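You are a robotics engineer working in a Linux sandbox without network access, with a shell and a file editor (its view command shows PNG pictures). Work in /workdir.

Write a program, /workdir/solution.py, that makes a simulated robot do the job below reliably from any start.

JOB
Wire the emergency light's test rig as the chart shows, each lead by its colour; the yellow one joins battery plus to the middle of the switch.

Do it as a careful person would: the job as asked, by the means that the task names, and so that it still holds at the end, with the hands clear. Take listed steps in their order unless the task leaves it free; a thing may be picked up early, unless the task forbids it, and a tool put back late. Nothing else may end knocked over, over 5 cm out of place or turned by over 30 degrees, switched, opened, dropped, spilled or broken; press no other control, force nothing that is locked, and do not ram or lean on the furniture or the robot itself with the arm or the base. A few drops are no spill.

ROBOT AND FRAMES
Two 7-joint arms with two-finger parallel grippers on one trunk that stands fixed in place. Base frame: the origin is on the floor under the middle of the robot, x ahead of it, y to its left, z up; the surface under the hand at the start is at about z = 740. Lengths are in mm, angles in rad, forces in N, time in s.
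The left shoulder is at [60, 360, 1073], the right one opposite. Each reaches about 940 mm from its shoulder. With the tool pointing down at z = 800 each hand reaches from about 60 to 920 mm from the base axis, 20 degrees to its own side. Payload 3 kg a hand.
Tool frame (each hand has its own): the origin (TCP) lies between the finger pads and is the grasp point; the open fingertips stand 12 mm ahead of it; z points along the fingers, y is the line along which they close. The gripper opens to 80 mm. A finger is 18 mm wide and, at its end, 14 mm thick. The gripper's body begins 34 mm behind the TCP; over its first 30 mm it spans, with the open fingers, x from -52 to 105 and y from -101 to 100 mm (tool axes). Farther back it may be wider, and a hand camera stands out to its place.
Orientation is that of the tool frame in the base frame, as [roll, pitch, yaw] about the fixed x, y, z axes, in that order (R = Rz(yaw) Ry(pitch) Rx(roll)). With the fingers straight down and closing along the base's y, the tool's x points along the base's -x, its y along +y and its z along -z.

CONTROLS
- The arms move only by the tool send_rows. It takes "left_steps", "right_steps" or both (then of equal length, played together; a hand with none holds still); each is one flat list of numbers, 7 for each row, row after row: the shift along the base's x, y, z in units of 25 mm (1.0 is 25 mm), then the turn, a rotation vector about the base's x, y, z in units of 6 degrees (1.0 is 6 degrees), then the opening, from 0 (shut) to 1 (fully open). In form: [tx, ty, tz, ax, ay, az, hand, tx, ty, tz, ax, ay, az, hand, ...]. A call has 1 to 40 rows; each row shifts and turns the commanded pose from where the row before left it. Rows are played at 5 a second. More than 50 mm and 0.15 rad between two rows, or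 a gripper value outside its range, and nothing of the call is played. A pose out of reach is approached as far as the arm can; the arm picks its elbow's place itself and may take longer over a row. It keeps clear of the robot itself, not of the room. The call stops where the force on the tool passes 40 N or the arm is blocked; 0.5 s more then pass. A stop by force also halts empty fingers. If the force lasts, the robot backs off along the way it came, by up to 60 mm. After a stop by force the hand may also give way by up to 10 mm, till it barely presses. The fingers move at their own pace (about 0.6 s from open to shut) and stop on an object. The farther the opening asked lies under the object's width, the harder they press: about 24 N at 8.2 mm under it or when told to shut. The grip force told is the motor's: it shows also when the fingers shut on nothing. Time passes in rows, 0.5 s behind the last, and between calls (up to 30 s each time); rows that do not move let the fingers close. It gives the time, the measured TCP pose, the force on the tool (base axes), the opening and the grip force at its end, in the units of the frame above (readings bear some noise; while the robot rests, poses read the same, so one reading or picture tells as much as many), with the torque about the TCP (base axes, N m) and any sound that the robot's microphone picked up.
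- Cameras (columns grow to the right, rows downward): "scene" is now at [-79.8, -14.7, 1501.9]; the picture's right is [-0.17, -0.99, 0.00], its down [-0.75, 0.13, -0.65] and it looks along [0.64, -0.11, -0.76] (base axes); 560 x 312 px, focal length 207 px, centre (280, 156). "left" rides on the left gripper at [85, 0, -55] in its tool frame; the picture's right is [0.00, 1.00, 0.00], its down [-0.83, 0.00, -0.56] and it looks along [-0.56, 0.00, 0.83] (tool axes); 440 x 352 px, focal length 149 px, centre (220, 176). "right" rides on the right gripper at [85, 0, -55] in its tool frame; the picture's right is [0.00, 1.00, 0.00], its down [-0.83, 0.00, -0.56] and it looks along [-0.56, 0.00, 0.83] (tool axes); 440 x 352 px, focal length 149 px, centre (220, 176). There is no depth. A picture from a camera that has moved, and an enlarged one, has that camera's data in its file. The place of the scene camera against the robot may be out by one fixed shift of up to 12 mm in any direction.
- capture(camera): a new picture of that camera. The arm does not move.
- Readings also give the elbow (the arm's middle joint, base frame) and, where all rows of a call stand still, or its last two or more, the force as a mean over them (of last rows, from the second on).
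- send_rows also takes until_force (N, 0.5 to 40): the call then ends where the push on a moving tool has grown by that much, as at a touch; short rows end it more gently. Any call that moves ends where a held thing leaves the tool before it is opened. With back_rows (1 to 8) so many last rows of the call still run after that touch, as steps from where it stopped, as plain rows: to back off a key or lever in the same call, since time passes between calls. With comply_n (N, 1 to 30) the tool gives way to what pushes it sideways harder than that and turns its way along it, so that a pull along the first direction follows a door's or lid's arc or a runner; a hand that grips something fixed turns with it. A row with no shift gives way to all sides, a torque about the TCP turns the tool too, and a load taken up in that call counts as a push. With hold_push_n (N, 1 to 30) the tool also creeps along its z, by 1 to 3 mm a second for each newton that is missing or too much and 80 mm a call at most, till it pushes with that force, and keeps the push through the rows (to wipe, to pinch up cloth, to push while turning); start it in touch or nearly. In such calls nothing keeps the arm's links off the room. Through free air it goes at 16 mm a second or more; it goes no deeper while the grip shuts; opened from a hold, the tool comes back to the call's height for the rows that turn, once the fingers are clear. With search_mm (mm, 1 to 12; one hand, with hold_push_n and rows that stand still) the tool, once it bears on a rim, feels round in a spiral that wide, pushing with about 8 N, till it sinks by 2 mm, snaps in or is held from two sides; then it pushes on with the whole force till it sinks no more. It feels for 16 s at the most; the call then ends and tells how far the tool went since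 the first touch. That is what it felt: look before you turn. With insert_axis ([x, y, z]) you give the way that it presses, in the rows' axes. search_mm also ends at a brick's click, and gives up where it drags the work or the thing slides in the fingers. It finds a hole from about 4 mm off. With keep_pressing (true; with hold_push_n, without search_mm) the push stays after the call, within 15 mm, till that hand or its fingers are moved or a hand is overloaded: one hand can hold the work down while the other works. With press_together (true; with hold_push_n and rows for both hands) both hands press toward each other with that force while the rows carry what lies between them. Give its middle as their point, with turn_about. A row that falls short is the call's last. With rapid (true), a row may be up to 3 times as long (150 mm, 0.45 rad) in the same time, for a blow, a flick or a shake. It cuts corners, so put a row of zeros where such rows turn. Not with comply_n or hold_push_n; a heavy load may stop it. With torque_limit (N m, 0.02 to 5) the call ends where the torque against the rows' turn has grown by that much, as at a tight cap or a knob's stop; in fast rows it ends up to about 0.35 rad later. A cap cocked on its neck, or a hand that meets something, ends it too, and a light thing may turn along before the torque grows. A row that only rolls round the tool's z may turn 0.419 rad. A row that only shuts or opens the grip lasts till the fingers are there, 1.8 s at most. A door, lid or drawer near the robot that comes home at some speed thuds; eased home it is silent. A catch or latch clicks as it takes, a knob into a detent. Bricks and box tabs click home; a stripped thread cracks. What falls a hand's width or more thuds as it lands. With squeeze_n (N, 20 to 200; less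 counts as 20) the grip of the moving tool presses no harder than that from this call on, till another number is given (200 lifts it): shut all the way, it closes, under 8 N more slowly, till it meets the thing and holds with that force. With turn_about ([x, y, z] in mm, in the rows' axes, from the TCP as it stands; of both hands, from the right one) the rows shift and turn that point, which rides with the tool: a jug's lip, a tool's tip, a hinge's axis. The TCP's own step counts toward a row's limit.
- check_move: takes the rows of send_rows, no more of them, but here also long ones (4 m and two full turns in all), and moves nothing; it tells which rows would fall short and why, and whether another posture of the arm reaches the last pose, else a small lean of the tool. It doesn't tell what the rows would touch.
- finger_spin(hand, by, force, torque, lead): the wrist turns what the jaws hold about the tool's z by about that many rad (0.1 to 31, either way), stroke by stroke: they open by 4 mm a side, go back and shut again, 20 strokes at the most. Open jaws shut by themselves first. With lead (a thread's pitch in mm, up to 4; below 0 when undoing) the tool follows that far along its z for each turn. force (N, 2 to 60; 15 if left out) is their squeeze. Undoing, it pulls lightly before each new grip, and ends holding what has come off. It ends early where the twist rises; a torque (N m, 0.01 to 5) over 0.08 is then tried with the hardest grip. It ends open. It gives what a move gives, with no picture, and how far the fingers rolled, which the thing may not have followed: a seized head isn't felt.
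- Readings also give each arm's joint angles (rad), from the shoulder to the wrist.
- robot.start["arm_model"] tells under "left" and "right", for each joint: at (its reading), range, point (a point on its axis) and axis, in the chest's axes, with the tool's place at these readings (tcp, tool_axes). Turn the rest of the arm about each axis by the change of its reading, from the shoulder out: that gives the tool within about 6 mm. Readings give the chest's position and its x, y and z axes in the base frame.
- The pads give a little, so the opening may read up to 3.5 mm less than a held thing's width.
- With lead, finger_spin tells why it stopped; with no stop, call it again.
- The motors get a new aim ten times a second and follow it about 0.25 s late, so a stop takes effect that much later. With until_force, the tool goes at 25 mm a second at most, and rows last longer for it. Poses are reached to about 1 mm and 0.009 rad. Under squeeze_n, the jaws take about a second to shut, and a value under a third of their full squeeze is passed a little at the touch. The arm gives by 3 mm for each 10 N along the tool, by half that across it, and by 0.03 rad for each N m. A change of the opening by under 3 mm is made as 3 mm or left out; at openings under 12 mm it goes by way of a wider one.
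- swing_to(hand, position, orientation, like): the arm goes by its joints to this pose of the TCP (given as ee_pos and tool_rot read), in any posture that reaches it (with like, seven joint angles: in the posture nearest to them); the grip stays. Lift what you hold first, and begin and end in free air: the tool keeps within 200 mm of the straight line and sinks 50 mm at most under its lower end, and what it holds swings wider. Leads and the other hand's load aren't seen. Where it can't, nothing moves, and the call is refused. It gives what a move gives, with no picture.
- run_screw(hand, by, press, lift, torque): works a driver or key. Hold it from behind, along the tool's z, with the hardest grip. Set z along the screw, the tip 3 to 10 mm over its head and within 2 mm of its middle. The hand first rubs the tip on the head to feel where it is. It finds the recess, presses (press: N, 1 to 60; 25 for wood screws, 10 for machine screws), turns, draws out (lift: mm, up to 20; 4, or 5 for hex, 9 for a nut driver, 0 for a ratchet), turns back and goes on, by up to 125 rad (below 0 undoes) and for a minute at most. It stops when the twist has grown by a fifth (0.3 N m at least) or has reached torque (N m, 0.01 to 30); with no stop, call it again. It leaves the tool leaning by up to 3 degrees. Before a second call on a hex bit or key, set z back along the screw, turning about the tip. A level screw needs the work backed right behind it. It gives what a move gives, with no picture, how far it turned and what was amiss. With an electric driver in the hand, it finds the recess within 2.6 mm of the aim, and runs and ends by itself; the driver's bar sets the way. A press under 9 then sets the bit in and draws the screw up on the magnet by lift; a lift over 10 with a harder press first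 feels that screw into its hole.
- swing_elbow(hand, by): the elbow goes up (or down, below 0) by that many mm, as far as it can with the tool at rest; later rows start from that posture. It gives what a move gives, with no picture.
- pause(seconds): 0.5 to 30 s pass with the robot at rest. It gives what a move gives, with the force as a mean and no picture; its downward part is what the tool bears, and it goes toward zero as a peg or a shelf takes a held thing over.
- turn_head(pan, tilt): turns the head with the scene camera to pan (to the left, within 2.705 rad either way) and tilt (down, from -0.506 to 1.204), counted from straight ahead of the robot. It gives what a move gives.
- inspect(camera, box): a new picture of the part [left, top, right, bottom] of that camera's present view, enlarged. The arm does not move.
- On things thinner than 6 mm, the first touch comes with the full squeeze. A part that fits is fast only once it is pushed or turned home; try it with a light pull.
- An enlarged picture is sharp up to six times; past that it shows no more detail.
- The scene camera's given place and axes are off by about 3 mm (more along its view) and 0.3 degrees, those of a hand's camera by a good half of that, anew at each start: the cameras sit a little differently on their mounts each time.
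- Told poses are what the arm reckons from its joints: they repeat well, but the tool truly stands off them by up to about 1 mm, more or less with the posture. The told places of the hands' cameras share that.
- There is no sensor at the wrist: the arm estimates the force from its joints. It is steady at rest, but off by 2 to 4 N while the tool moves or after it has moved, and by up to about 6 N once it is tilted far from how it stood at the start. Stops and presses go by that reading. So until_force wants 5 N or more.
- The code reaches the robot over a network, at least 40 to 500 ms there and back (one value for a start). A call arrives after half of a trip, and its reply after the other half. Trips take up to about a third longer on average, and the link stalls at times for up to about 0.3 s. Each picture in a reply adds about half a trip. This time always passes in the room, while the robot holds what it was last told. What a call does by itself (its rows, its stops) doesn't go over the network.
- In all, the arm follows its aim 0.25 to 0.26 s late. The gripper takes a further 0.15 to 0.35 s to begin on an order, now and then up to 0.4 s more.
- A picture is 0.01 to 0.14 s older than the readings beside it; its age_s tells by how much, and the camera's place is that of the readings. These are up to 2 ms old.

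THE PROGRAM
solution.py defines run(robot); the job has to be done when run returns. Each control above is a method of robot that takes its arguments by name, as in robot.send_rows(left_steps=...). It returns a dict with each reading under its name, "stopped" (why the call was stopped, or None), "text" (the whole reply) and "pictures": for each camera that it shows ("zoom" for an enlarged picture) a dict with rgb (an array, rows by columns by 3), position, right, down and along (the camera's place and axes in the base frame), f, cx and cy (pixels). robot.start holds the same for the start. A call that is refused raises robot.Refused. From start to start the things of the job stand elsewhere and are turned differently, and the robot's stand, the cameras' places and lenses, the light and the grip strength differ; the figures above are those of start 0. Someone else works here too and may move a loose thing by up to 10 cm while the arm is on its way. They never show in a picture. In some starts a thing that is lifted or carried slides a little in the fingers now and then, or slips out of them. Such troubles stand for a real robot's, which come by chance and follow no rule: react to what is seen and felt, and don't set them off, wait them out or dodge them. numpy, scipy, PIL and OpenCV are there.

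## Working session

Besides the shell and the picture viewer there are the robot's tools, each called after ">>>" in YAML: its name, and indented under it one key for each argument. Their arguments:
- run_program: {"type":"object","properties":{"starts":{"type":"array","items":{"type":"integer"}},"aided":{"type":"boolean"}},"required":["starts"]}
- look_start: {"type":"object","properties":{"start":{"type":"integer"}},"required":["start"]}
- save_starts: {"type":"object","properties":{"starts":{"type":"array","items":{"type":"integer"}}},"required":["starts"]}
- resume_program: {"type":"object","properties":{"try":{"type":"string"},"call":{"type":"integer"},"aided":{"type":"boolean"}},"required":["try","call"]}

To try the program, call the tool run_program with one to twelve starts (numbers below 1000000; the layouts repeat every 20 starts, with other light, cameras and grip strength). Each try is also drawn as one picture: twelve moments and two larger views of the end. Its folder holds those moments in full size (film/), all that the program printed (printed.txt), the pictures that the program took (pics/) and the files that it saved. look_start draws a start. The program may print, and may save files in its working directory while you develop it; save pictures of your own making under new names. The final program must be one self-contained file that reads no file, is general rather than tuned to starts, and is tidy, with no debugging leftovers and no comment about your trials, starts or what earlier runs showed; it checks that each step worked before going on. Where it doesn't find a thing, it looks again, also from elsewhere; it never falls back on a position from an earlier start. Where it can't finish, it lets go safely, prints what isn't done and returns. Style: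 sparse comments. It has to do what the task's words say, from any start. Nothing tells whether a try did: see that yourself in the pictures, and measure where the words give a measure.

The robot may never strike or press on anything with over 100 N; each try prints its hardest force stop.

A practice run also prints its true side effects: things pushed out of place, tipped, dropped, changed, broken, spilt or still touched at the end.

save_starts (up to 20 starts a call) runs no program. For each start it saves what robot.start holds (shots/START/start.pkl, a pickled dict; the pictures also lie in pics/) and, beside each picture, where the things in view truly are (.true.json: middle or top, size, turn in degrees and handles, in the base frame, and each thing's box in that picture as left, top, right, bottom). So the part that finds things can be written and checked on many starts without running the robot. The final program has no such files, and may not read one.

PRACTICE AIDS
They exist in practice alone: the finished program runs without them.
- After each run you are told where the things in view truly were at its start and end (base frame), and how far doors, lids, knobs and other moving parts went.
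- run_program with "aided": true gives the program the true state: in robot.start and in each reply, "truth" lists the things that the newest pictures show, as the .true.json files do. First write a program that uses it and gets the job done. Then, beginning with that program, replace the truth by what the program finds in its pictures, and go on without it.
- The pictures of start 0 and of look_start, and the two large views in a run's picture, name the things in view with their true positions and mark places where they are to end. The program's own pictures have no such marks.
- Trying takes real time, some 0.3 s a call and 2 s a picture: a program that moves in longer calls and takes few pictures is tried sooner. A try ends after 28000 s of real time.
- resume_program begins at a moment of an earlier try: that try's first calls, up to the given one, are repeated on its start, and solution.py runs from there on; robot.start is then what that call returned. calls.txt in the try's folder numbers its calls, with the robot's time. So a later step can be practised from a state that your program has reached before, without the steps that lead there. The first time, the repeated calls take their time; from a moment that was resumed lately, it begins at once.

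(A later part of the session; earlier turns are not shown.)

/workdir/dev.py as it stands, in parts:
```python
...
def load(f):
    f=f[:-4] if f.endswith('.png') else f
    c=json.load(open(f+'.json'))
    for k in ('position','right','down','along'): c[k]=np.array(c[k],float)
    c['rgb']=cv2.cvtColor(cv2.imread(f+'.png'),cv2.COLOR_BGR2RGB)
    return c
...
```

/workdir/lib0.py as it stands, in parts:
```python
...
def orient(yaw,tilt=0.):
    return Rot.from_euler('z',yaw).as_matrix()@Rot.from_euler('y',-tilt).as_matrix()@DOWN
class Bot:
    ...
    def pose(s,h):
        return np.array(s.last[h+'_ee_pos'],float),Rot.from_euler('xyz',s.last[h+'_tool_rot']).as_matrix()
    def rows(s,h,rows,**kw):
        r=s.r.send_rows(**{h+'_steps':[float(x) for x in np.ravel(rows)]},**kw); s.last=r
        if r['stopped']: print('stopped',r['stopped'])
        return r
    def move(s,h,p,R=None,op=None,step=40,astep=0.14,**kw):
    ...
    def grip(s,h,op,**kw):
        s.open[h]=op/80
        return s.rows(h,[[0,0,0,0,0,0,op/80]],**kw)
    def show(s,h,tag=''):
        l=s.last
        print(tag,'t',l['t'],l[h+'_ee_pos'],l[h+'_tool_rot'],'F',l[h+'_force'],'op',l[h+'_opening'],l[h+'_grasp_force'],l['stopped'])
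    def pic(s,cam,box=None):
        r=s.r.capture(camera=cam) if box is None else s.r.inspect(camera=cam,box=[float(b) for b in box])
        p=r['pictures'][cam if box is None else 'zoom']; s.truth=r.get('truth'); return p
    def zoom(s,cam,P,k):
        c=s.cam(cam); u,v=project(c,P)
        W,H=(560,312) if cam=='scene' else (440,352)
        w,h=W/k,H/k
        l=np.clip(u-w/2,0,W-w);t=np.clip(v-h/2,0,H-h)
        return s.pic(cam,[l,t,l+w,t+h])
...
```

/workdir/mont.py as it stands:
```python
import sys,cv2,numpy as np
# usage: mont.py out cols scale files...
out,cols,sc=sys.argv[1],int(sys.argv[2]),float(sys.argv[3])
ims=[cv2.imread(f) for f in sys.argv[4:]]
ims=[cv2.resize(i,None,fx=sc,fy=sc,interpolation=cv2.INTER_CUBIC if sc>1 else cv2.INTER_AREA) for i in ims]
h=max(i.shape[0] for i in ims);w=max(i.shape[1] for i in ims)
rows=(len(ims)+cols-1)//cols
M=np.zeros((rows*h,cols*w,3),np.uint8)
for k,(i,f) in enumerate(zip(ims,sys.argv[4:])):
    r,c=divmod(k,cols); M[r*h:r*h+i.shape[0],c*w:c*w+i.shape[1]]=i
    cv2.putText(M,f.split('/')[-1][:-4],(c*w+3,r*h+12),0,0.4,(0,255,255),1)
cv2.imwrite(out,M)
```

View /workdir/pics/m.png

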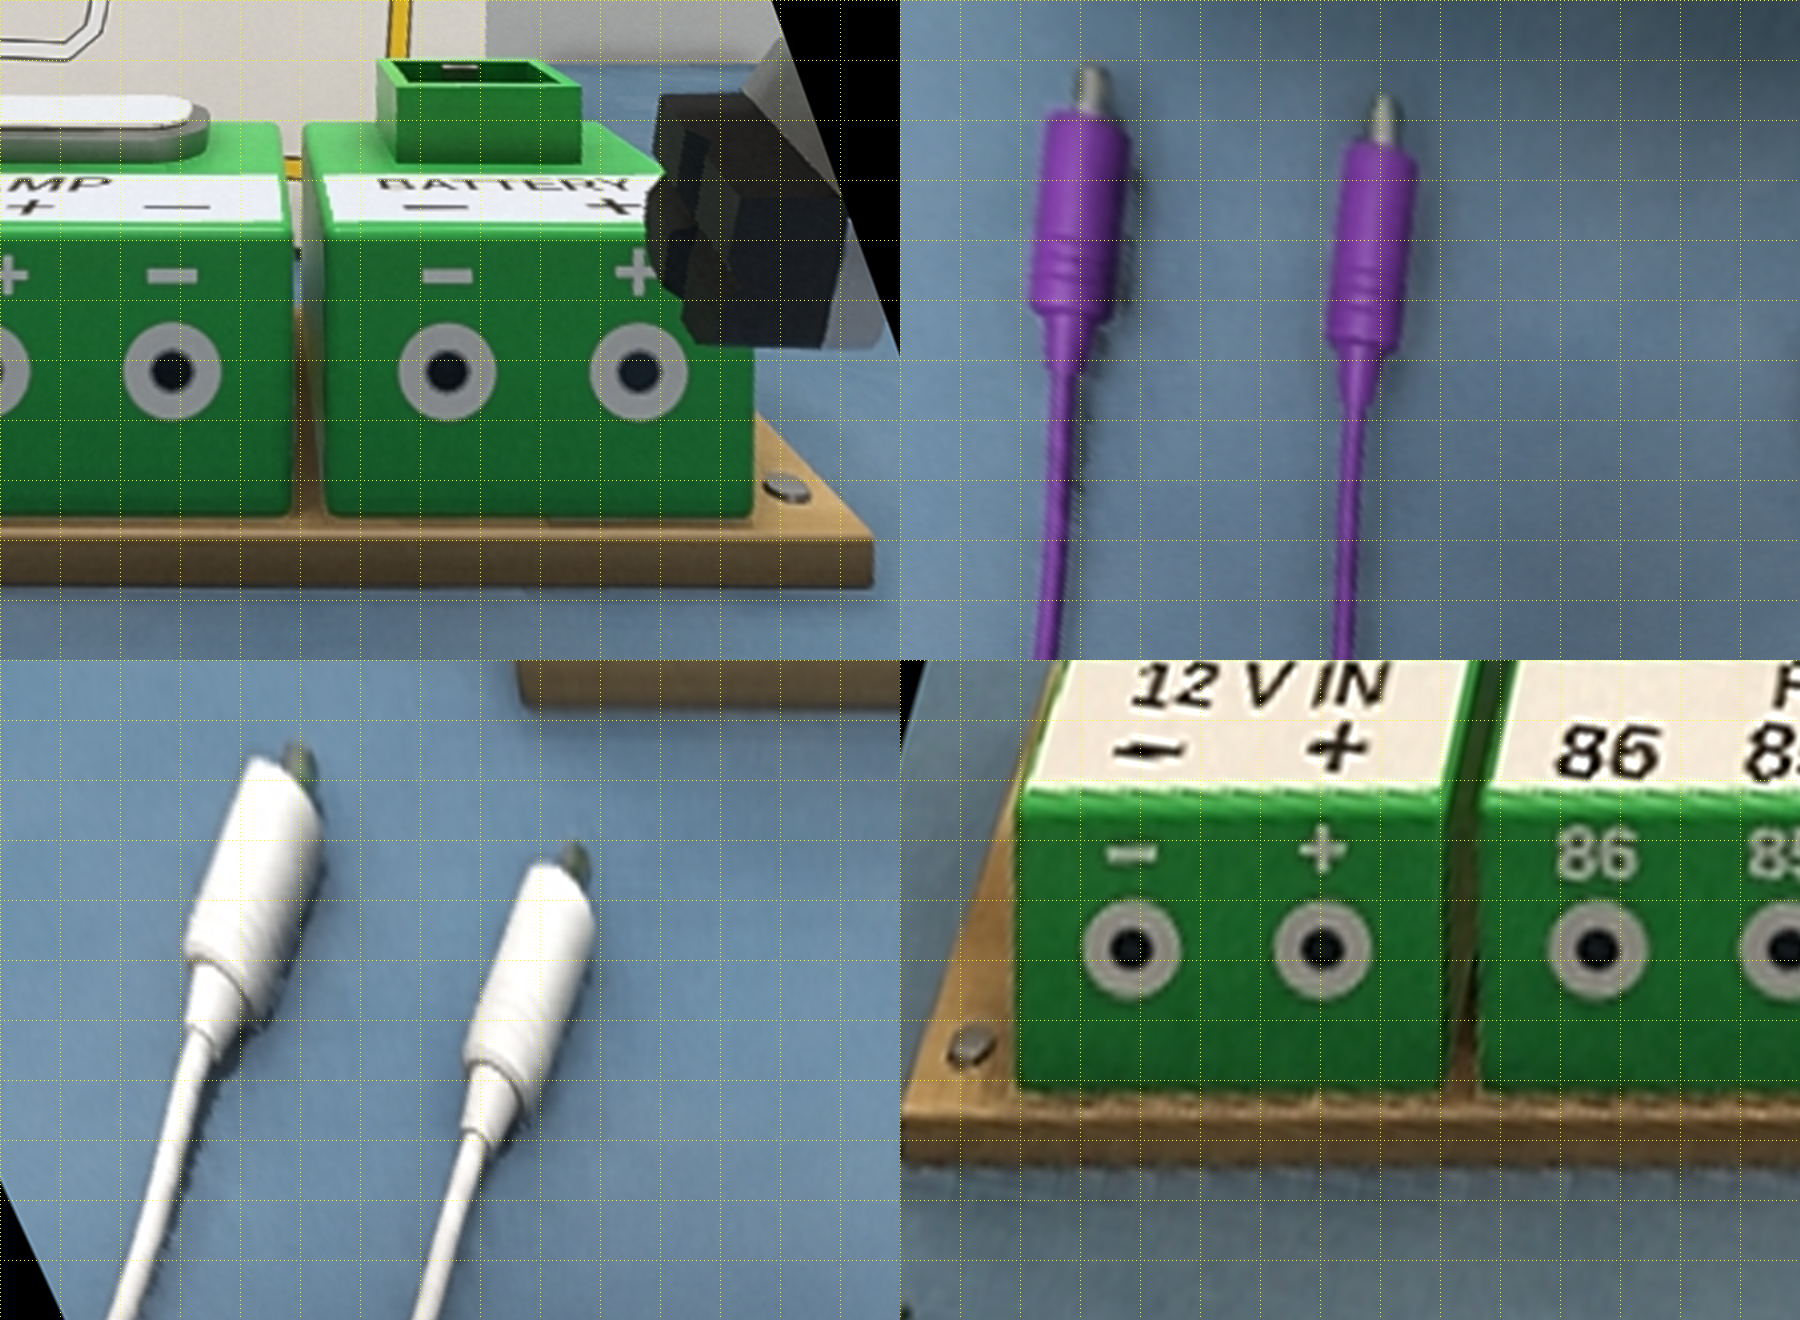

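```bash
cd /workdir; cat > exp.py <<'EOF'
S=np.array([0,32,78,110,142,174,220,252,284,330,362,394,440,472.])
def sock(k): return np.array([738.4-S[k]*0.0036,204.9-S[k],778.2])
def plugs(b,name):
    b.pic('left')
    return [t for t in b.truth if t['name']==name+' plug']
def run(robot):
    b=Bot(robot); h='right'
    b.move('left',[450,450,1065])
    for idx,k in ((0,8),(1,10)):
        t=plugs(b,'purple'); print(t); t=t[idx]
        yaw=np.radians(t['yaw']+90); c=np.array(t['centre']); d=np.array([np.cos(yaw),np.sin(yaw),0])
        g=c-3*d; g[2]=753.5
        b.move(h,g+[0,0,50],orient(yaw),op=26); b.show(h,'above'); b.zoom(h,c,2)
        b.move(h,g+[0,0,8],orient(yaw)); b.show(h,'near')
        b.move(h,g,orient(yaw),step=4); b.show(h,'down'); b.zoom(h,c,3)
        b.grip(h,0); b.show(h,'shut'); b.zoom(h,c,3)
        b.move(h,g+[0,0,45],step=15); b.show(h,'lift'); b.zoom(h,c+[0,0,45],3); b.zoom('scene',c,4)
        s=sock(k); R=orient(-0.0036)
        pre=s+[-28-10,0,7.5]
        b.move(h,pre+[0,0,15],R,step=15); b.show(h,'pre'); b.move(h,pre,R); b.move(h,pre,R); b.show(h,'pre')
        b.zoom(h,s,3); b.zoom('scene',s+[-50,0,0],5); print([t for t in b.truth if 'purple' in t['name']])
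        for i in range(12):
            r=b.rows(h,[[2/25,0,0,0,0,0,0]]); b.show(h,'in')
            if 'sound' in r['text'] or i==11: print(r['text'])
            if r[h+'_force'][0]<-22: break
        b.zoom(h,s,3);  print([t for t in b.truth if 'purple' in t['name']])
        b.grip(h,20); b.show(h,'open'); b.zoom(h,s,3)
        p,_=b.pose(h); b.move(h,p+[-3,0,25],step=10); b.move(h,p+[-40,0,100]); b.pic(h); b.zoom('scene',s+[-50,0,0],4)
        print([t for t in b.truth if 'purple' in t['name']])
    b.move(h,[500,-400,1000]); b.zoom('scene',s+[-50,0,0],4)
EOF
cat lib0.py exp.py > solution.py
```

```text
(no output)
```

>>> run_program:
  starts: [0]
  aided: true

```text
start 0: the program ran to its end; ended at 86 s after 73 calls; force stops 0; side effects: none; picture: runs/005_start0/film.png
truly, at the start (base frame, mm): white patch lead middle [591.0, 301.0, 742.0]; white plug middle [699.0, 288.0, 746.0], turned -110.0 degrees; white plug middle [683.0, 242.0, 746.0], turned -110.0 degrees; red patch lead middle [514.0, 124.0, 743.0]; red plug middle [569.0, 175.0, 746.0], turned -65.0 degrees; red plug middle [589.0, 132.0, 746.0], turned -65.0 degrees; black patch lead middle [578.0, 101.0, 743.0]; black plug middle [659.0, 118.0, 746.0], turned -111.0 degrees; black plug middle [642.0, 73.0, 746.0], turned -111.0 degrees; blue patch lead middle [519.0, -36.0, 743.0]; blue plug middle [580.0, 6.0, 746.0], turned -74.0 degrees; blue plug middle [593.0, -40.0, 746.0], turned -74.0 degrees; purple patch lead middle [550.0, -127.0, 743.0]; purple plug middle [623.0, -111.0, 746.0], turned -96.0 degrees; purple plug middle [618.0, -159.0, 746.0], turned -96.0 degrees; black patch lead middle [531.0, -303.0, 743.0]
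truly, at the end (base frame, mm): white patch lead middle [591.0, 301.0, 742.0]; white plug middle [699.0, 288.0, 746.0], turned -110.0 degrees; white plug middle [683.0, 242.0, 746.0], turned -110.0 degrees; red patch lead middle [514.0, 124.0, 743.0]; red plug middle [569.0, 175.0, 746.0], turned -65.0 degrees; red plug middle [589.0, 132.0, 746.0], turned -65.0 degrees; black patch lead middle [578.0, 101.0, 743.0]; black plug middle [659.0, 118.0, 746.0], turned -111.0 degrees; black plug middle [642.0, 73.0, 746.0], turned -111.0 degrees; blue patch lead middle [519.0, -36.0, 743.0]; blue plug middle [580.0, 6.0, 746.0], turned -74.0 degrees; blue plug middle [593.0, -40.0, 746.0], turned -74.0 degrees; purple patch lead middle [654.0, -117.0, 772.0]; purple plug middle [723.0, -78.0, 777.0], turned -89.0 degrees; purple plug middle [723.0, -156.0, 777.0], turned -91.0 degrees; black patch lead middle [531.0, -303.0, 743.0]
67.5 [710.8, -156.8, 785.5] [-3.138, -0.002, 3.138] F [-2.8, -0.2, -1.2] op 10.9 24.1 None
in t 68.6 [711.4, -155.8, 784.3] [-3.138, -0.005, -3.141] F [-5.2, 2.8, -1.9] op 10.9 23.4 None
in t 69.8 [713.2, -155.7, 784.3] [-3.14, -0.005, -3.141] F [-6.2, 2.9, -1.5] op 10.9 24.0 None
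in t 70.9 [714.4, -155.5, 784.4] [-3.14, -0.005, -3.141] F [-9.2, 2.2, -0.5] op 10.9 23.8 None
in t 72.1 [715.6, -155.6, 784.4] [3.138, -0.003, -3.136] F [-11.8, 2.7, 0.1] op 10.9 24.6 None
in t 73.3 [718.7, -155.6, 784.0] [3.137, -0.001, -3.136] F [-8.2, 3.1, -1.6] op 10.9 23.8 None
in t 74.4 [720.0, -155.4, 784.0] [3.137, -0.001, -3.138] F [-12.2, 1.8, 0.2] op 10.9 24.1 None
t: 74.4
left_ee_pos: [449.4, 449.9, 1065.3]
left_tool_rot: [-3.141, 0.0, 3.141]
left_force: [1.9, 1.8, -1.8]
left_ft_torque: [-0.15, 0.07, 0.1]
left_opening: 80.0
left_grasp_force: 0.0
left_joint angles: [0.012, -0.457, -0.223, 2.541, -0.113, 1.049, -0.133]
left_elbow: [-7.0, 379.0, 1391.9]
right_ee_pos: [720.0, -155.4, 784.0]
right_tool_rot: [3.137, -0.001, -3.138]
right_force: [-12.2, 1.8, 0.2]
right_ft_torque: [-0.16, -0.09, 0.08]
right_opening: 10.9
right_grasp_force: 24.1
right_joint angles: [0.234, 0.831, 0.077, 1.595, -0.077, 0.721, 0.339]
right_elbow: [339.0, -287.0, 1226.1]
right joints allow a turn about the tool's z of: [2.094, -4.363]
chest position: [-0.2, -0.0, 1073.0]
chest axes: [[1.0, 0.0, 0.0002], [0.0, 1.0, 0.0], [-0.0002, 0.0, 1.0]]
head pan, tilt: [-0.173, 0.86]
[{'name': 'purple patch lead', 'centre': [654.0, -117.0, 772.0], 'corners': [[626.0, -96.0, 770.0], [627.0, -137.0, 767.0], [700.0, -156.0, 778.0], [700.0, -78.0, 777.0]], 'top_z': 778.0}, {'name': 'purple plug', 'centre': [723.0, -78.0, 777.0], 'size': [12.0, 12.0, 50.0], 'yaw': -89.0, 'tilt': 88, 'foot_top_z': [769.0, 784.0]}, {'name': 'purple plug', 'centre': [723.0, -156.0, 777.0], 'size': [12.0, 12.0, 50.0], 'yaw': -91.0, 'tilt': 88, 'foot_top_z': [768.0, 786.0]}]
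open t 77.5 [720.0, -155.4, 784.0] [3.137, -0.001, -3.136] F [-1.8, 0.2, -0.9] op 19.8 0.1 None
[{'name': 'purple patch lead', 'centre': [654.0, -117.0, 772.0], 'corners': [[626.0, -96.0, 770.0], [627.0, -137.0, 767.0], [700.0, -156.0, 778.0], [700.0, -78.0, 777.0]], 'top_z': 778.0}, {'name': 'purple plug', 'centre': [723.0, -78.0, 777.0], 'size': [12.0, 12.0, 50.0], 'yaw': -89.0, 'tilt': 88, 'foot_top_z': [769.0, 784.0]}, {'name': 'purple plug', 'centre': [723.0, -156.0, 777.0], 'size': [12.0, 12.0, 50.0], 'yaw': -91.0, 'tilt': 88, 'foot_top_z': [768.0, 786.0]}]
```

```bash
cd /workdir; d=$(ls -d runs/* | tail -1); cut -c1-630 $d/printed.txt | grep -v '^left\|^chest\|^head'| head -100; python3 mont.py pics/m.png 5 0.75 $(ls $d/pics/*.png | grep -v '000_\|left')
```

```text
[{'name': 'purple plug', 'centre': [623.0, -111.0, 746.0], 'size': [12.0, 12.0, 50.0], 'yaw': -96.0, 'tilt': 90, 'foot_top_z': [740.0, 752.0]}, {'name': 'purple plug', 'centre': [618.0, -159.0, 746.0], 'size': [12.0, 12.0, 50.0], 'yaw': -96.0, 'tilt': 90, 'foot_top_z': [740.0, 752.0]}]
above t 5.3 [619.6, -110.7, 803.4] [-3.138, 0.002, 3.037] F [-1.7, 0.1, -0.3] op 26.6 0.0 None
near t 7.3 [620.3, -110.8, 762.0] [3.135, 0.0, 3.038] F [-1.5, 0.3, 0.0] op 26.6 0.1 None
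down t 8.8 [619.8, -110.7, 753.2] [-3.14, 0.0, 3.039] F [-0.8, -0.6, 1.6] op 26.6 0.1 None
shut t 11.2 [619.9, -110.7, 753.4] [-3.14, 0.0, 3.039] F [-0.7, -0.7, 1.7] op 10.9 23.9 None
lift t 13.6 [619.5, -111.0, 798.5] [-3.14, 0.0, 3.039] F [-1.6, -0.1, -1.1] op 10.9 24.0 None
pre t 17.0 [699.2, -79.2, 800.6] [-3.14, -0.003, 3.137] F [-1.3, 0.9, -0.7] op 10.9 24.2 None
pre t 19.4 [699.9, -78.6, 785.7] [3.14, 0.002, 3.136] F [-0.7, -0.1, -0.4] op 10.9 24.1 None
[{'name': 'purple patch lead', 'centre': [616.0, -81.0, 757.0], 'corners': [[582.0, -71.0, 745.0], [617.0, -139.0, 746.0], [680.0, -79.0, 779.0], [608.0, -50.0, 760.0]], 'top_z': 779.0}, {'name': 'purple plug', 'centre': [703.0, -79.0, 779.0], 'size': [12.0, 12.0, 50.0], 'yaw': -90.0, 'tilt': 90, 'foot_top_z': [772.0, 786.0]}, {'name': 'purple plug', 'centre': [630.0, -158.0, 746.0], 'size': [12.0, 12.0, 50.0], 'yaw': -146.0, 'tilt': 90, 'foot_top_z': [738.0, 754.0]}]
in t 21.9 [700.8, -79.0, 785.8] [3.14, 0.002, 3.136] F [-0.8, 0.1, -0.6] op 10.9 23.7 None
in t 23.0 [703.1, -79.1, 785.8] [3.14, 0.003, 3.136] F [-0.7, 0.1, -0.9] op 10.9 23.9 None
in t 24.1 [705.0, -79.4, 786.0] [3.14, 0.002, 3.136] F [-1.3, -0.1, -0.9] op 10.9 23.7 None
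in t 25.3 [707.2, -78.8, 785.6] [3.14, 0.002, 3.136] F [-1.2, -0.2, -0.8] op 10.9 23.4 None
in t 26.4 [709.2, -79.1, 785.7] [3.14, 0.002, 3.136] F [-2.2, 0.4, -0.9] op 10.9 24.5 None
in t 27.5 [710.2, -79.3, 785.5] [3.14, 0.002, 3.136] F [-4.6, 0.4, -0.4] op 10.9 23.8 None
in t 28.7 [710.6, -78.2, 785.1] [-3.141, -0.007, 3.138] F [-8.0, 0.4, -2.1] op 10.9 24.4 None
in t 29.8 [713.0, -77.5, 783.9] [3.14, -0.007, 3.14] F [-7.3, 1.5, -1.6] op 10.9 23.8 None
in t 30.9 [713.9, -77.6, 783.9] [-3.142, -0.007, -3.14] F [-8.3, 1.6, -1.7] op 10.9 24.2 None
in t 32.0 [714.7, -77.5, 783.8] [-3.14, -0.009, -3.14] F [-11.5, 1.6, -0.4] op 10.9 24.1 None
in t 33.2 [715.8, -77.3, 784.0] [-3.14, -0.01, -3.14] F [-15.6, 1.0, 1.0] op 10.9 24.3 None
in t 34.3 [719.7, -77.2, 783.9] [-3.14, -0.007, -3.14] F [-9.4, 2.7, -1.1] op 10.9 24.2 None
t: 34.3
right_ee_pos: [719.7, -77.2, 783.9]
right_tool_rot: [-3.14, -0.007, -3.14]
right_force: [-9.4, 2.7, -1.1]
right_ft_torque: [-0.31, -0.03, 0.07]
right_opening: 10.9
right_grasp_force: 24.2
right_joint angles: [0.351, 0.909, 0.066, 1.44, -0.072, 0.801, 0.44]
right_elbow: [340.0, -252.1, 1201.9]
right joints allow a turn about the tool's z of: [1.92, -4.538]
heard: snap
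[{'name': 'purple patch lead', 'centre': [632.0, -78.0, 757.0], 'corners': [[599.0, -69.0, 745.0], [623.0, -138.0, 746.0], [700.0, -78.0, 777.0], [625.0, -47.0, 759.0]], 'top_z': 778.0}, {'name': 'purple plug', 'centre': [723.0, -78.0, 777.0], 'size': [12.0, 12.0, 50.0], 'yaw': -89.0, 'tilt': 88, 'foot_top_z': [769.0, 784.0]}, {'name': 'purple plug', 'centre': [633.0, -159.0, 746.0], 'size': [12.0, 12.0, 50.0], 'yaw': -154.0, 'tilt': 90, 'foot_top_z': [738.0, 754.0]}]
open t 37.2 [719.7, -77.2, 783.8] [-3.141, -0.007, -3.138] F [-2.2, 0.2, 0.1] op 19.8 0.0 None
[{'name': 'purple patch lead', 'centre': [632.0, -78.0, 757.0], 'corners': [[599.0, -69.0, 745.0], [623.0, -138.0, 746.0], [700.0, -78.0, 777.0], [625.0, -47.0, 759.0]], 'top_z': 777.0}, {'name': 'purple plug', 'centre': [723.0, -78.0, 777.0], 'size': [12.0, 12.0, 50.0], 'yaw': -89.0, 'tilt': 88, 'foot_top_z': [769.0, 784.0]}, {'name': 'purple plug', 'centre': [633.0, -159.0, 746.0], 'size': [12.0, 12.0, 50.0], 'yaw': -154.0, 'tilt': 90, 'foot_top_z': [738.0, 754.0]}]
[{'name': 'purple plug', 'centre': [723.0, -78.0, 777.0], 'size': [12.0, 12.0, 50.0], 'yaw': -89.0, 'tilt': 88, 'foot_top_z': [769.0, 784.0]}, {'name': 'purple plug', 'centre': [633.0, -159.0, 746.0], 'size': [12.0, 12.0, 50.0], 'yaw': -154.0, 'tilt': 90, 'foot_top_z': [738.0, 754.0]}]
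above t 45.5 [631.8, -156.4, 804.1] [-3.136, -0.005, 2.023] F [-0.3, 0.9, -0.5] op 25.9 0.1 None
near t 47.4 [633.0, -156.5, 761.5] [3.14, 0.0, 2.028] F [-1.0, -0.1, -1.0] op 25.9 0.2 None
down t 48.9 [630.8, -156.2, 753.4] [-3.141, 0.0, 2.028] F [-0.5, -0.9, 0.2] op 25.9 0.1 None
shut t 51.1 [630.9, -156.2, 753.5] [3.14, 0.0, 2.028] F [-0.4, -1.1, 0.1] op 10.9 24.2 None
lift t 53.5 [631.2, -156.1, 798.0] [-3.141, 0.0, 2.028] F [-1.2, 0.7, -0.4] op 10.9 24.1 None
pre t 57.3 [699.7, -156.2, 800.9] [3.136, 0.0, 3.131] F [-1.5, 0.1, -0.8] op 10.9 24.1 None
pre t 59.5 [699.3, -157.3, 784.9] [-3.138, -0.002, 3.138] F [0.3, 0.2, -0.6] op 10.9 24.1 None
[{'name': 'purple patch lead', 'centre': [644.0, -112.0, 772.0], 'corners': [[612.0, -127.0, 767.0], [679.0, -158.0, 778.0], [700.0, -78.0, 777.0], [624.0, -87.0, 770.0]], 'top_z': 778.0}, {'name': 'purple plug', 'centre': [723.0, -78.0, 777.0], 'size': [12.0, 12.0, 50.0], 'yaw': -89.0, 'tilt': 88, 'foot_top_z': [769.0, 784.0]}, {'name': 'purple plug', 'centre': [703.0, -158.0, 778.0], 'size': [12.0, 12.0, 50.0], 'yaw': -91.0, 'tilt': 89, 'foot_top_z': [770.0, 786.0]}]
in t 61.9 [701.2, -157.3, 785.3] [-3.138, -0.002, 3.138] F [-0.3, 0.3, -0.7] op 10.9 23.7 None
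in t 63.0 [703.0, -156.9, 785.0] [-3.138, -0.002, 3.138] F [-0.9, -0.7, -1.0] op 10.9 23.9 None
in t 64.2 [705.3, -157.1, 785.3] [-3.138, -0.002, 3.138] F [-0.7, -0.7, -1.1] op 10.9 24.2 None
in t 65.3 [706.7, -157.4, 785.6] [-3.138, -0.002, 3.138] F [-0.8, -0.1, -0.7] op 10.9 24.3 None
in t 66.4 [709.0, -156.6, 785.4] [-3.138, -0.002, 3.138] F [-1.6, -0.3, -0.5] op 10.9 23.7 None
in t 67.5 [710.8, -156.8, 785.5] [-3.138, -0.002, 3.138] F [-2.8, -0.2, -1.2] op 10.9 24.1 None
in t 68.6 [711.4, -155.8, 784.3] [-3.138, -0.005, -3.141] F [-5.2, 2.8, -1.9] op 10.9 23.4 None
in t 69.8 [713.2, -155.7, 784.3] [-3.14, -0.005, -3.141] F [-6.2, 2.9, -1.5] op 10.9 24.0 None
in t 70.9 [714.4, -155.5, 784.4] [-3.14, -0.005, -3.141] F [-9.2, 2.2, -0.5] op 10.9 23.8 None
in t 72.1 [715.6, -155.6, 784.4] [3.138, -0.003, -3.136] F [-11.8, 2.7, 0.1] op 10.9 24.6 None
in t 73.3 [718.7, -155.6, 784.0] [3.137, -0.001, -3.136] F [-8.2, 3.1, -1.6] op 10.9 23.8 None
in t 74.4 [720.0, -155.4, 784.0] [3.137, -0.001, -3.138] F [-12.2, 1.8, 0.2] op 10.9 24.1 None
t: 74.4
right_ee_pos: [720.0, -155.4, 784.0]
right_tool_rot: [3.137, -0.001, -3.138]
right_force: [-12.2, 1.8, 0.2]
right_ft_torque: [-0.16, -0.09, 0.08]
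right_opening: 10.9
right_grasp_force: 24.1
right_joint angles: [0.234, 0.831, 0.077, 1.595, -0.077, 0.721, 0.339]
right_elbow: [339.0, -287.0, 1226.1]
right joints allow a turn about the tool's z of: [2.094, -4.363]
[{'name': 'purple patch lead', 'centre': [654.0, -117.0, 772.0], 'corners': [[626.0, -96.0, 770.0], [627.0, -137.0, 767.0], [700.0, -156.0, 778.0], [700.0, -78.0, 777.0]], 'top_z': 778.0}, {'name': 'purple plug', 'centre': [723.0, -78.0, 777.0], 'size': [12.0, 12.0, 50.0], 'yaw': -89.0, 'tilt': 88, 'foot_top_z': [769.0, 784.0]}, {'name': 'purple plug', 'centre': [723.0, -156.0, 777.0], 'size': [12.0, 12.0, 50.0], 'yaw': -91.0, 'tilt': 88, 'foot_top_z': [768.0, 786.0]}]
open t 77.5 [720.0, -155.4, 784.0] [3.137, -0.001, -3.136] F [-1.8, 0.2, -0.9] op 19.8 0.1 None
[{'name': 'purple patch lead', 'centre': [654.0, -117.0, 772.0], 'corners': [[626.0, -96.0, 770.0], [627.0, -137.0, 767.0], [700.0, -156.0, 778.0], [700.0, -78.0, 777.0]], 'top_z': 778.0}, {'name': 'purple plug', 'centre': [723.0, -78.0, 777.0], 'size': [12.0, 12.0, 50.0], 'yaw': -89.0, 'tilt': 88, 'foot_top_z': [769.0, 784.0]}, {'name': 'purple plug', 'centre': [723.0, -156.0, 777.0], 'size': [12.0, 12.0, 50.0], 'yaw': -91.0, 'tilt': 88, 'foot_top_z': [768.0, 786.0]}]
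```

View /workdir/pics/m.png

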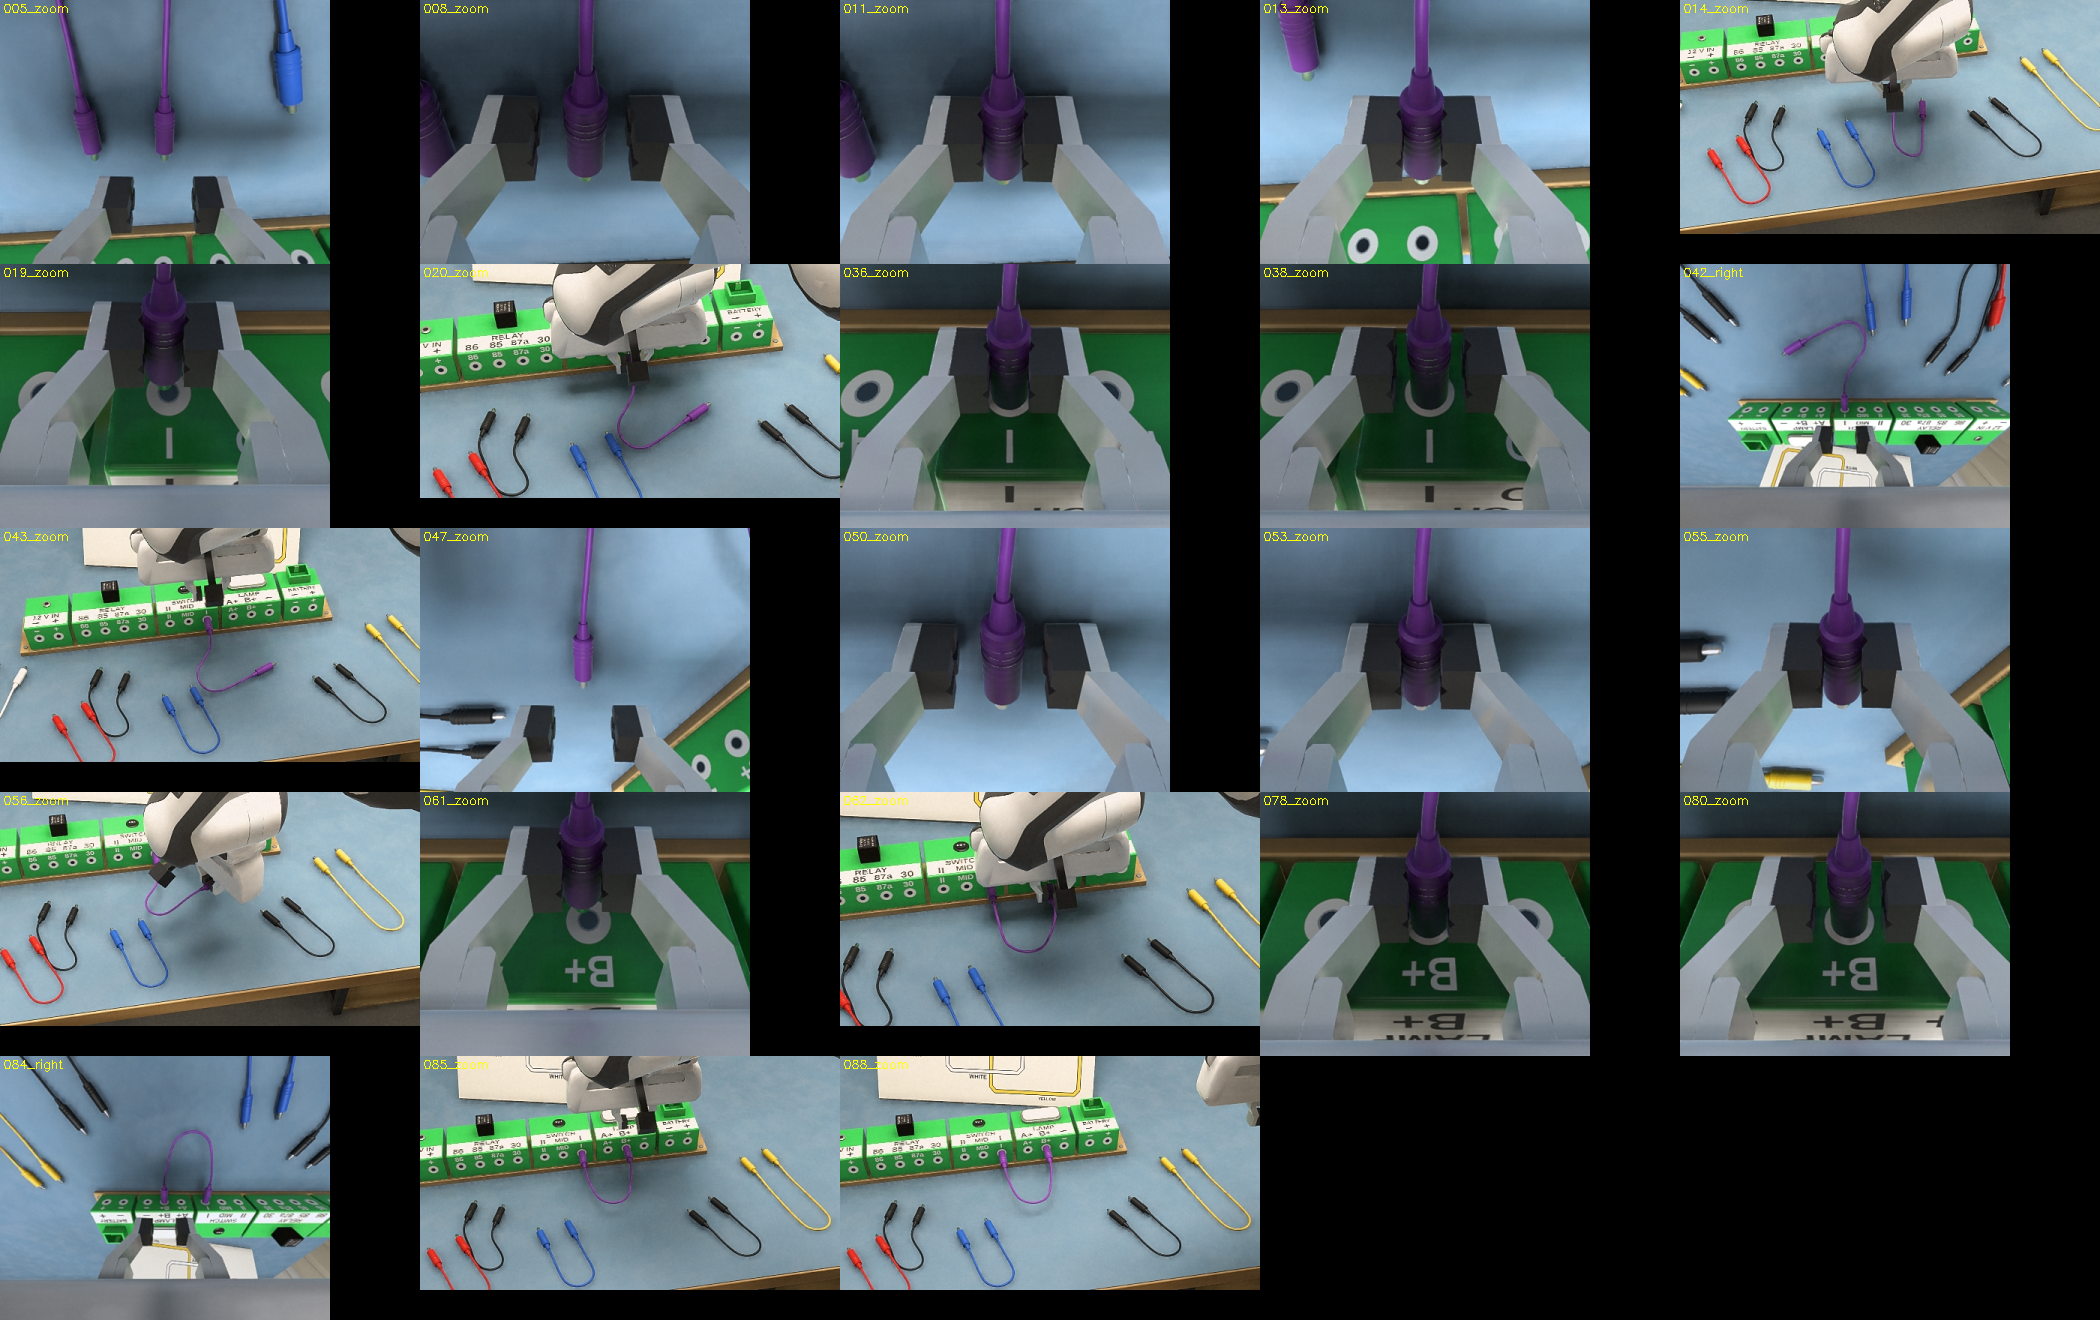

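```bash
cd /workdir; python3 -c "import mujoco" ; python3 -c "import torch"; python3 -c "import sklearn"; python3 -c "import numba"; which gcc g++; cat > t3.py <<'EOF'
from dev import *
import pickle
for i in range(20):
    T=json.load(open(f'shots/{i}/pics/000_scene.true.json'))['things']
    s=pickle.load(open(f'shots/{i}/start.pkl','rb'))
    print(i,[ (t['name'][:3],*map(int,t['centre']),int(t['yaw']+90)) for t in T if 'plug' in t['name']][::2], len(T), {t['name'] for t in T if 'plug' not in t['name'] and 'lead' not in t['name']})
    print('    ',s['left_ee_pos'],s['right_ee_pos'],s['head pan, tilt'],s['pictures']['scene']['position'],s['pictures']['scene']['f'],s['pictures']['left']['f'],s['pictures']['right']['f'],s['chest position'])
EOF
python3 t3.py
cat > exp.py <<'EOF'
def plugs(b,name):
    b.pic('left')
    return [t for t in b.truth if t['name']==name+' plug']
def tr(b,name):
    print('   ',[(t['centre'],t.get('yaw'),t.get('tilt'),t.get('corners')) for t in b.last['truth'] if name in t['name']])
def run(robot):
    b=Bot(robot)
    for h,o,name,H in (('right','left','purple',(40,80,140,220)),('left','right','white',(60,150,250,380))):
        b.move(o,[450,450 if o=='left' else -450,1065])
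        t=plugs(b,name)[1]
        yaw=np.radians(t['yaw']+90); c=np.array(t['centre']); d=np.array([np.cos(yaw),np.sin(yaw),0])
        g=c-3*d; g[2]=753.5
        b.move(h,g+[0,0,50],orient(yaw),op=24); b.move(h,g+[0,0,8],orient(yaw)); b.move(h,g,orient(yaw),step=4)
        b.grip(h,0)
        for z in H:
            b.move(h,g+[0,0,z],step=20); b.show(h,'lift'); tr(b,name); b.zoom('scene',c+[0,0,z/2],3)
        b.rows(h,[[0,0,0,0,0,0,0]]*10); tr(b,name); b.pic(h)
        b.move(h,g+[0,0,32],step=15); tr(b,name); b.zoom('scene',c,3)
        b.move(h,g,step=10); tr(b,name); b.grip(h,24); b.move(h,g+[0,0,100]); tr(b,name); b.pic(h)
EOF
cat lib0.py exp.py > solution.py
```

```text
0 [('whi', 699, 288, 746, -20), ('red', 569, 175, 746, 25), ('bla', 659, 118, 746, -21), ('blu', 580, 6, 746, 16), ('pur', 623, -111, 746, -6)] 16 set()
     [537.1, 175.0, 1065.2] [597.5, -315.6, 983.8] [-0.173, 0.86] [ -79.8  -14.7 1501.9] 206.8 149.1 149.1 [-0.0, -0.0, 1073.0]
1 [('whi', 583, 246, 746, -4), ('red', 528, 133, 746, -3), ('bla', 574, 49, 746, 11), ('blu', 575, -73, 746, -7), ('pur', 562, -201, 746, 28)] 16 set()
     [479.7, 70.5, 1002.4] [620.2, -311.1, 1064.3] [-0.166, 0.885] [ -81.2  -13.8 1499.8] 255.6 149.1 149.1 [0.1, -0.1, 1073.0]
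2 [('whi', 541, 454, 746, 12), ('red', 546, 326, 746, -3), ('bla', 477, 234, 746, -20), ('blu', 562, 203, 746, 13), ('pur', 554, 35, 746, -3)] 16 set()
     [482.1, 393.9, 1074.6] [668.7, -114.0, 1088.4] [0.072, 0.885] [ -80.3    6.  1500. ] 224.2 149.1 149.1 [-0.1, -0.0, 1073.1]
3 [('whi', 501, 416, 746, -33), ('red', 376, 370, 746, -9), ('bla', 441, 288, 746, -29), ('blu', 446, 172, 746, 16), ('pur', 475, 66, 746, -23)] 16 set()
     [535.9, 377.1, 1076.5] [406.5, -58.6, 1058.5] [0.15, 0.969] [ -86.5   11.8 1493.1] 195.4 149.1 149.1 [0.1, 0.0, 1073.2]
4 [('whi', 617, 252, 746, -22), ('red', 554, 153, 746, -11), ('bla', 525, 41, 746, 3), ('blu', 601, -23, 746, 38), ('pur', 547, -165, 746, 28)] 16 set()
     [479.3, 74.7, 992.2] [527.2, -270.7, 1063.0] [-0.026, 0.85] [ -77.9   -2.2 1502.9] 240.7 149.1 149.1 [-0.1, -0.0, 1073.1]
5 [('whi', 437, 398, 746, 23), ('red', 436, 309, 746, 6), ('bla', 484, 155, 746, 3), ('blu', 369, 90, 746, 19), ('pur', 477, -96, 746, 10)] 16 set()
     [552.1, 293.6, 1053.9] [509.2, -99.9, 1086.7] [0.077, 0.986] [ -87.1    5.9 1491.7] 190.7 149.1 149.1 [-0.0, 0.1, 1073.0]
6 [('whi', 447, 421, 746, -2), ('red', 471, 300, 746, 27), ('bla', 503, 214, 746, 2), ('blu', 442, 84, 746, -7), ('pur', 514, 23, 746, 31)] 16 set()
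     [474.0, 234.3, 1067.6] [667.6, -184.5, 1067.2] [0.115, 0.906] [ -82.     9.5 1498.1] 222.2 149.1 149.1 [0.0, -0.1, 1072.9]
7 [('whi', 620, 465, 746, 1), ('red', 638, 360, 746, -34), ('bla', 584, 271, 746, 13), ('blu', 612, 129, 746, 22), ('pur', 675, 33, 746, -19)] 16 set()
     [509.6, 299.1, 998.4] [529.0, -138.9, 1057.0] [0.171, 0.82] [ -77.4   14.9 1505.4] 208.3 149.1 149.1 [-0.2, -0.2, 1073.0]
8 [('whi', 521, 410, 746, 30), ('red', 362, 315, 746, 7), ('bla', 441, 255, 746, 5), ('blu', 415, 114, 746, 4), ('pur', 477, 19, 746, -21)] 16 set()
     [503.2, 368.1, 999.3] [553.6, -138.0, 1067.1] [0.035, 0.997] [ -87.7    2.7 1490.9] 237.6 149.1 149.1 [-0.0, -0.1, 1073.1]
9 [('whi', 655, 375, 746, 25), ('red', 637, 283, 746, -4), ('bla', 613, 148, 746, 0), ('blu', 592, 42, 746, -25), ('pur', 625, -53, 746, -12)] 16 set()
     [588.3, 319.4, 1028.7] [538.6, -238.5, 982.8] [-0.04, 0.853] [ -78.2   -3.5 1502.5] 257.8 149.1 149.1 [0.1, 0.1, 1073.0]
10 [('whi', 452, 450, 746, 26), ('red', 533, 339, 746, -4), ('bla', 537, 235, 746, -3), ('blu', 524, 45, 746, -1), ('pur', 446, 42, 746, -13)] 16 set()
     [496.0, 349.8, 1042.6] [680.2, -148.3, 1072.0] [0.225, 0.956] [ -86.8   17.6 1494. ] 218.1 149.1 149.1 [0.1, -0.1, 1073.0]
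11 [('whi', 497, 321, 746, 3), ('red', 480, 233, 746, -21), ('bla', 505, 141, 746, -19), ('blu', 511, 47, 746, -12), ('pur', 528, -139, 746, -2)] 16 set()
     [600.4, 329.6, 1051.7] [556.3, -260.3, 1006.4] [0.023, 0.929] [ -82.9    1.8 1496.4] 189.9 149.1 149.1 [-0.0, 0.0, 1073.2]
12 [('whi', 473, 304, 746, 27), ('red', 574, 166, 746, 20), ('bla', 507, 83, 746, 35), ('blu', 524, -8, 747, 0), ('pur', 465, -87, 746, -1)] 16 set()
     [548.9, 251.3, 1085.4] [495.3, -210.6, 1070.3] [-0.094, 0.92] [ -82.6   -7.8 1497. ] 249.2 149.1 149.1 [0.1, 0.0, 1073.0]
13 [('whi', 450, 456, 746, -32), ('red', 421, 350, 746, -1), ('bla', 484, 234, 746, -8), ('blu', 385, 142, 746, -37), ('pur', 475, 114, 746, -4)] 16 set()
     [546.5, 369.9, 1023.1] [520.1, -79.2, 1011.1] [0.25, 1.004] [ -90.4   18.7 1490.5] 233.0 149.1 149.1 [-0.0, 0.0, 1073.0]
14 [('whi', 633, 315, 746, 13), ('red', 616, 228, 746, -3), ('bla', 624, 138, 746, 15), ('blu', 520, 13, 746, -5), ('pur', 605, 10, 746, 8)] 16 set()
     [509.8, 230.5, 986.3] [622.1, -298.1, 1023.5] [-0.182, 0.873] [ -80.7  -15.3 1500.9] 229.8 149.1 149.1 [-0.0, -0.0, 1073.0]
15 [('whi', 499, 432, 746, -14), ('red', 318, 271, 746, 25), ('bla', 469, 142, 746, 23), ('blu', 419, 85, 746, 1), ('pur', 341, 11, 746, 12)] 16 set()
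     [456.0, 308.3, 989.6] [582.6, -183.5, 1037.0] [0.033, 0.97] [ -85.8    2.5 1492.9] 252.8 149.1 149.1 [0.1, -0.0, 1073.0]
16 [('whi', 484, 470, 746, 29), ('red', 586, 442, 746, 25), ('bla', 558, 330, 746, -22), ('blu', 575, 150, 746, -24), ('pur', 480, 66, 746, 16)] 16 set()
     [464.8, 333.5, 1067.2] [640.8, -118.3, 1019.4] [0.281, 0.937] [ -86.6   22.3 1495.5] 194.8 149.1 149.1 [-0.0, -0.1, 1073.2]
17 [('whi', 656, 424, 746, 7), ('red', 594, 333, 746, -15), ('bla', 661, 232, 746, 28), ('blu', 660, 120, 746, 19), ('pur', 687, -5, 746, 1)] 16 set()
     [484.7, 288.9, 988.4] [584.9, -176.0, 1057.9] [0.017, 0.806] [-7.5400e+01  1.4000e+00  1.5067e+03] 246.5 149.1 149.1 [0.1, -0.2, 1073.1]
18 [('whi', 469, 349, 746, 18), ('red', 470, 258, 746, -23), ('bla', 526, 181, 746, -13), ('blu', 465, 58, 746, -23), ('pur', 465, -44, 746, -2)] 16 set()
     [583.3, 290.6, 1043.8] [576.3, -221.7, 1057.3] [0.056, 0.92] [ -82.4    4.5 1497.1] 199.8 149.1 149.1 [-0.0, 0.0, 1073.0]
19 [('whi', 427, 340, 746, 23), ('red', 392, 223, 746, -3), ('bla', 502, 140, 746, -28), ('blu', 465, 31, 746, -26), ('pur', 442, -64, 746, 37)] 16 set()
     [513.6, 267.7, 1017.8] [580.5, -192.3, 1050.7] [0.019, 0.929] [ -83.     1.5 1496.2] 190.7 149.1 149.1 [0.1, 0.0, 1073.0]
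Traceback (most recent call last):
  File "<string>", line 1, in <module>
    import torch
ModuleNotFoundError: No module named 'torch'
Traceback (most recent call last):
  File "<string>", line 1, in <module>
    import sklearn
ModuleNotFoundError: No module named 'sklearn'
Traceback (most recent call last):
  File "<string>", line 1, in <module>
    import numba
ModuleNotFoundError: No module named 'numba'
which: no gcc in (/usr/local/sbin:/usr/local/bin:/usr/sbin:/usr/bin:/sbin:/bin)
which: no g++ in (/usr/local/sbin:/usr/local/bin:/usr/sbin:/usr/bin:/sbin:/bin)
```

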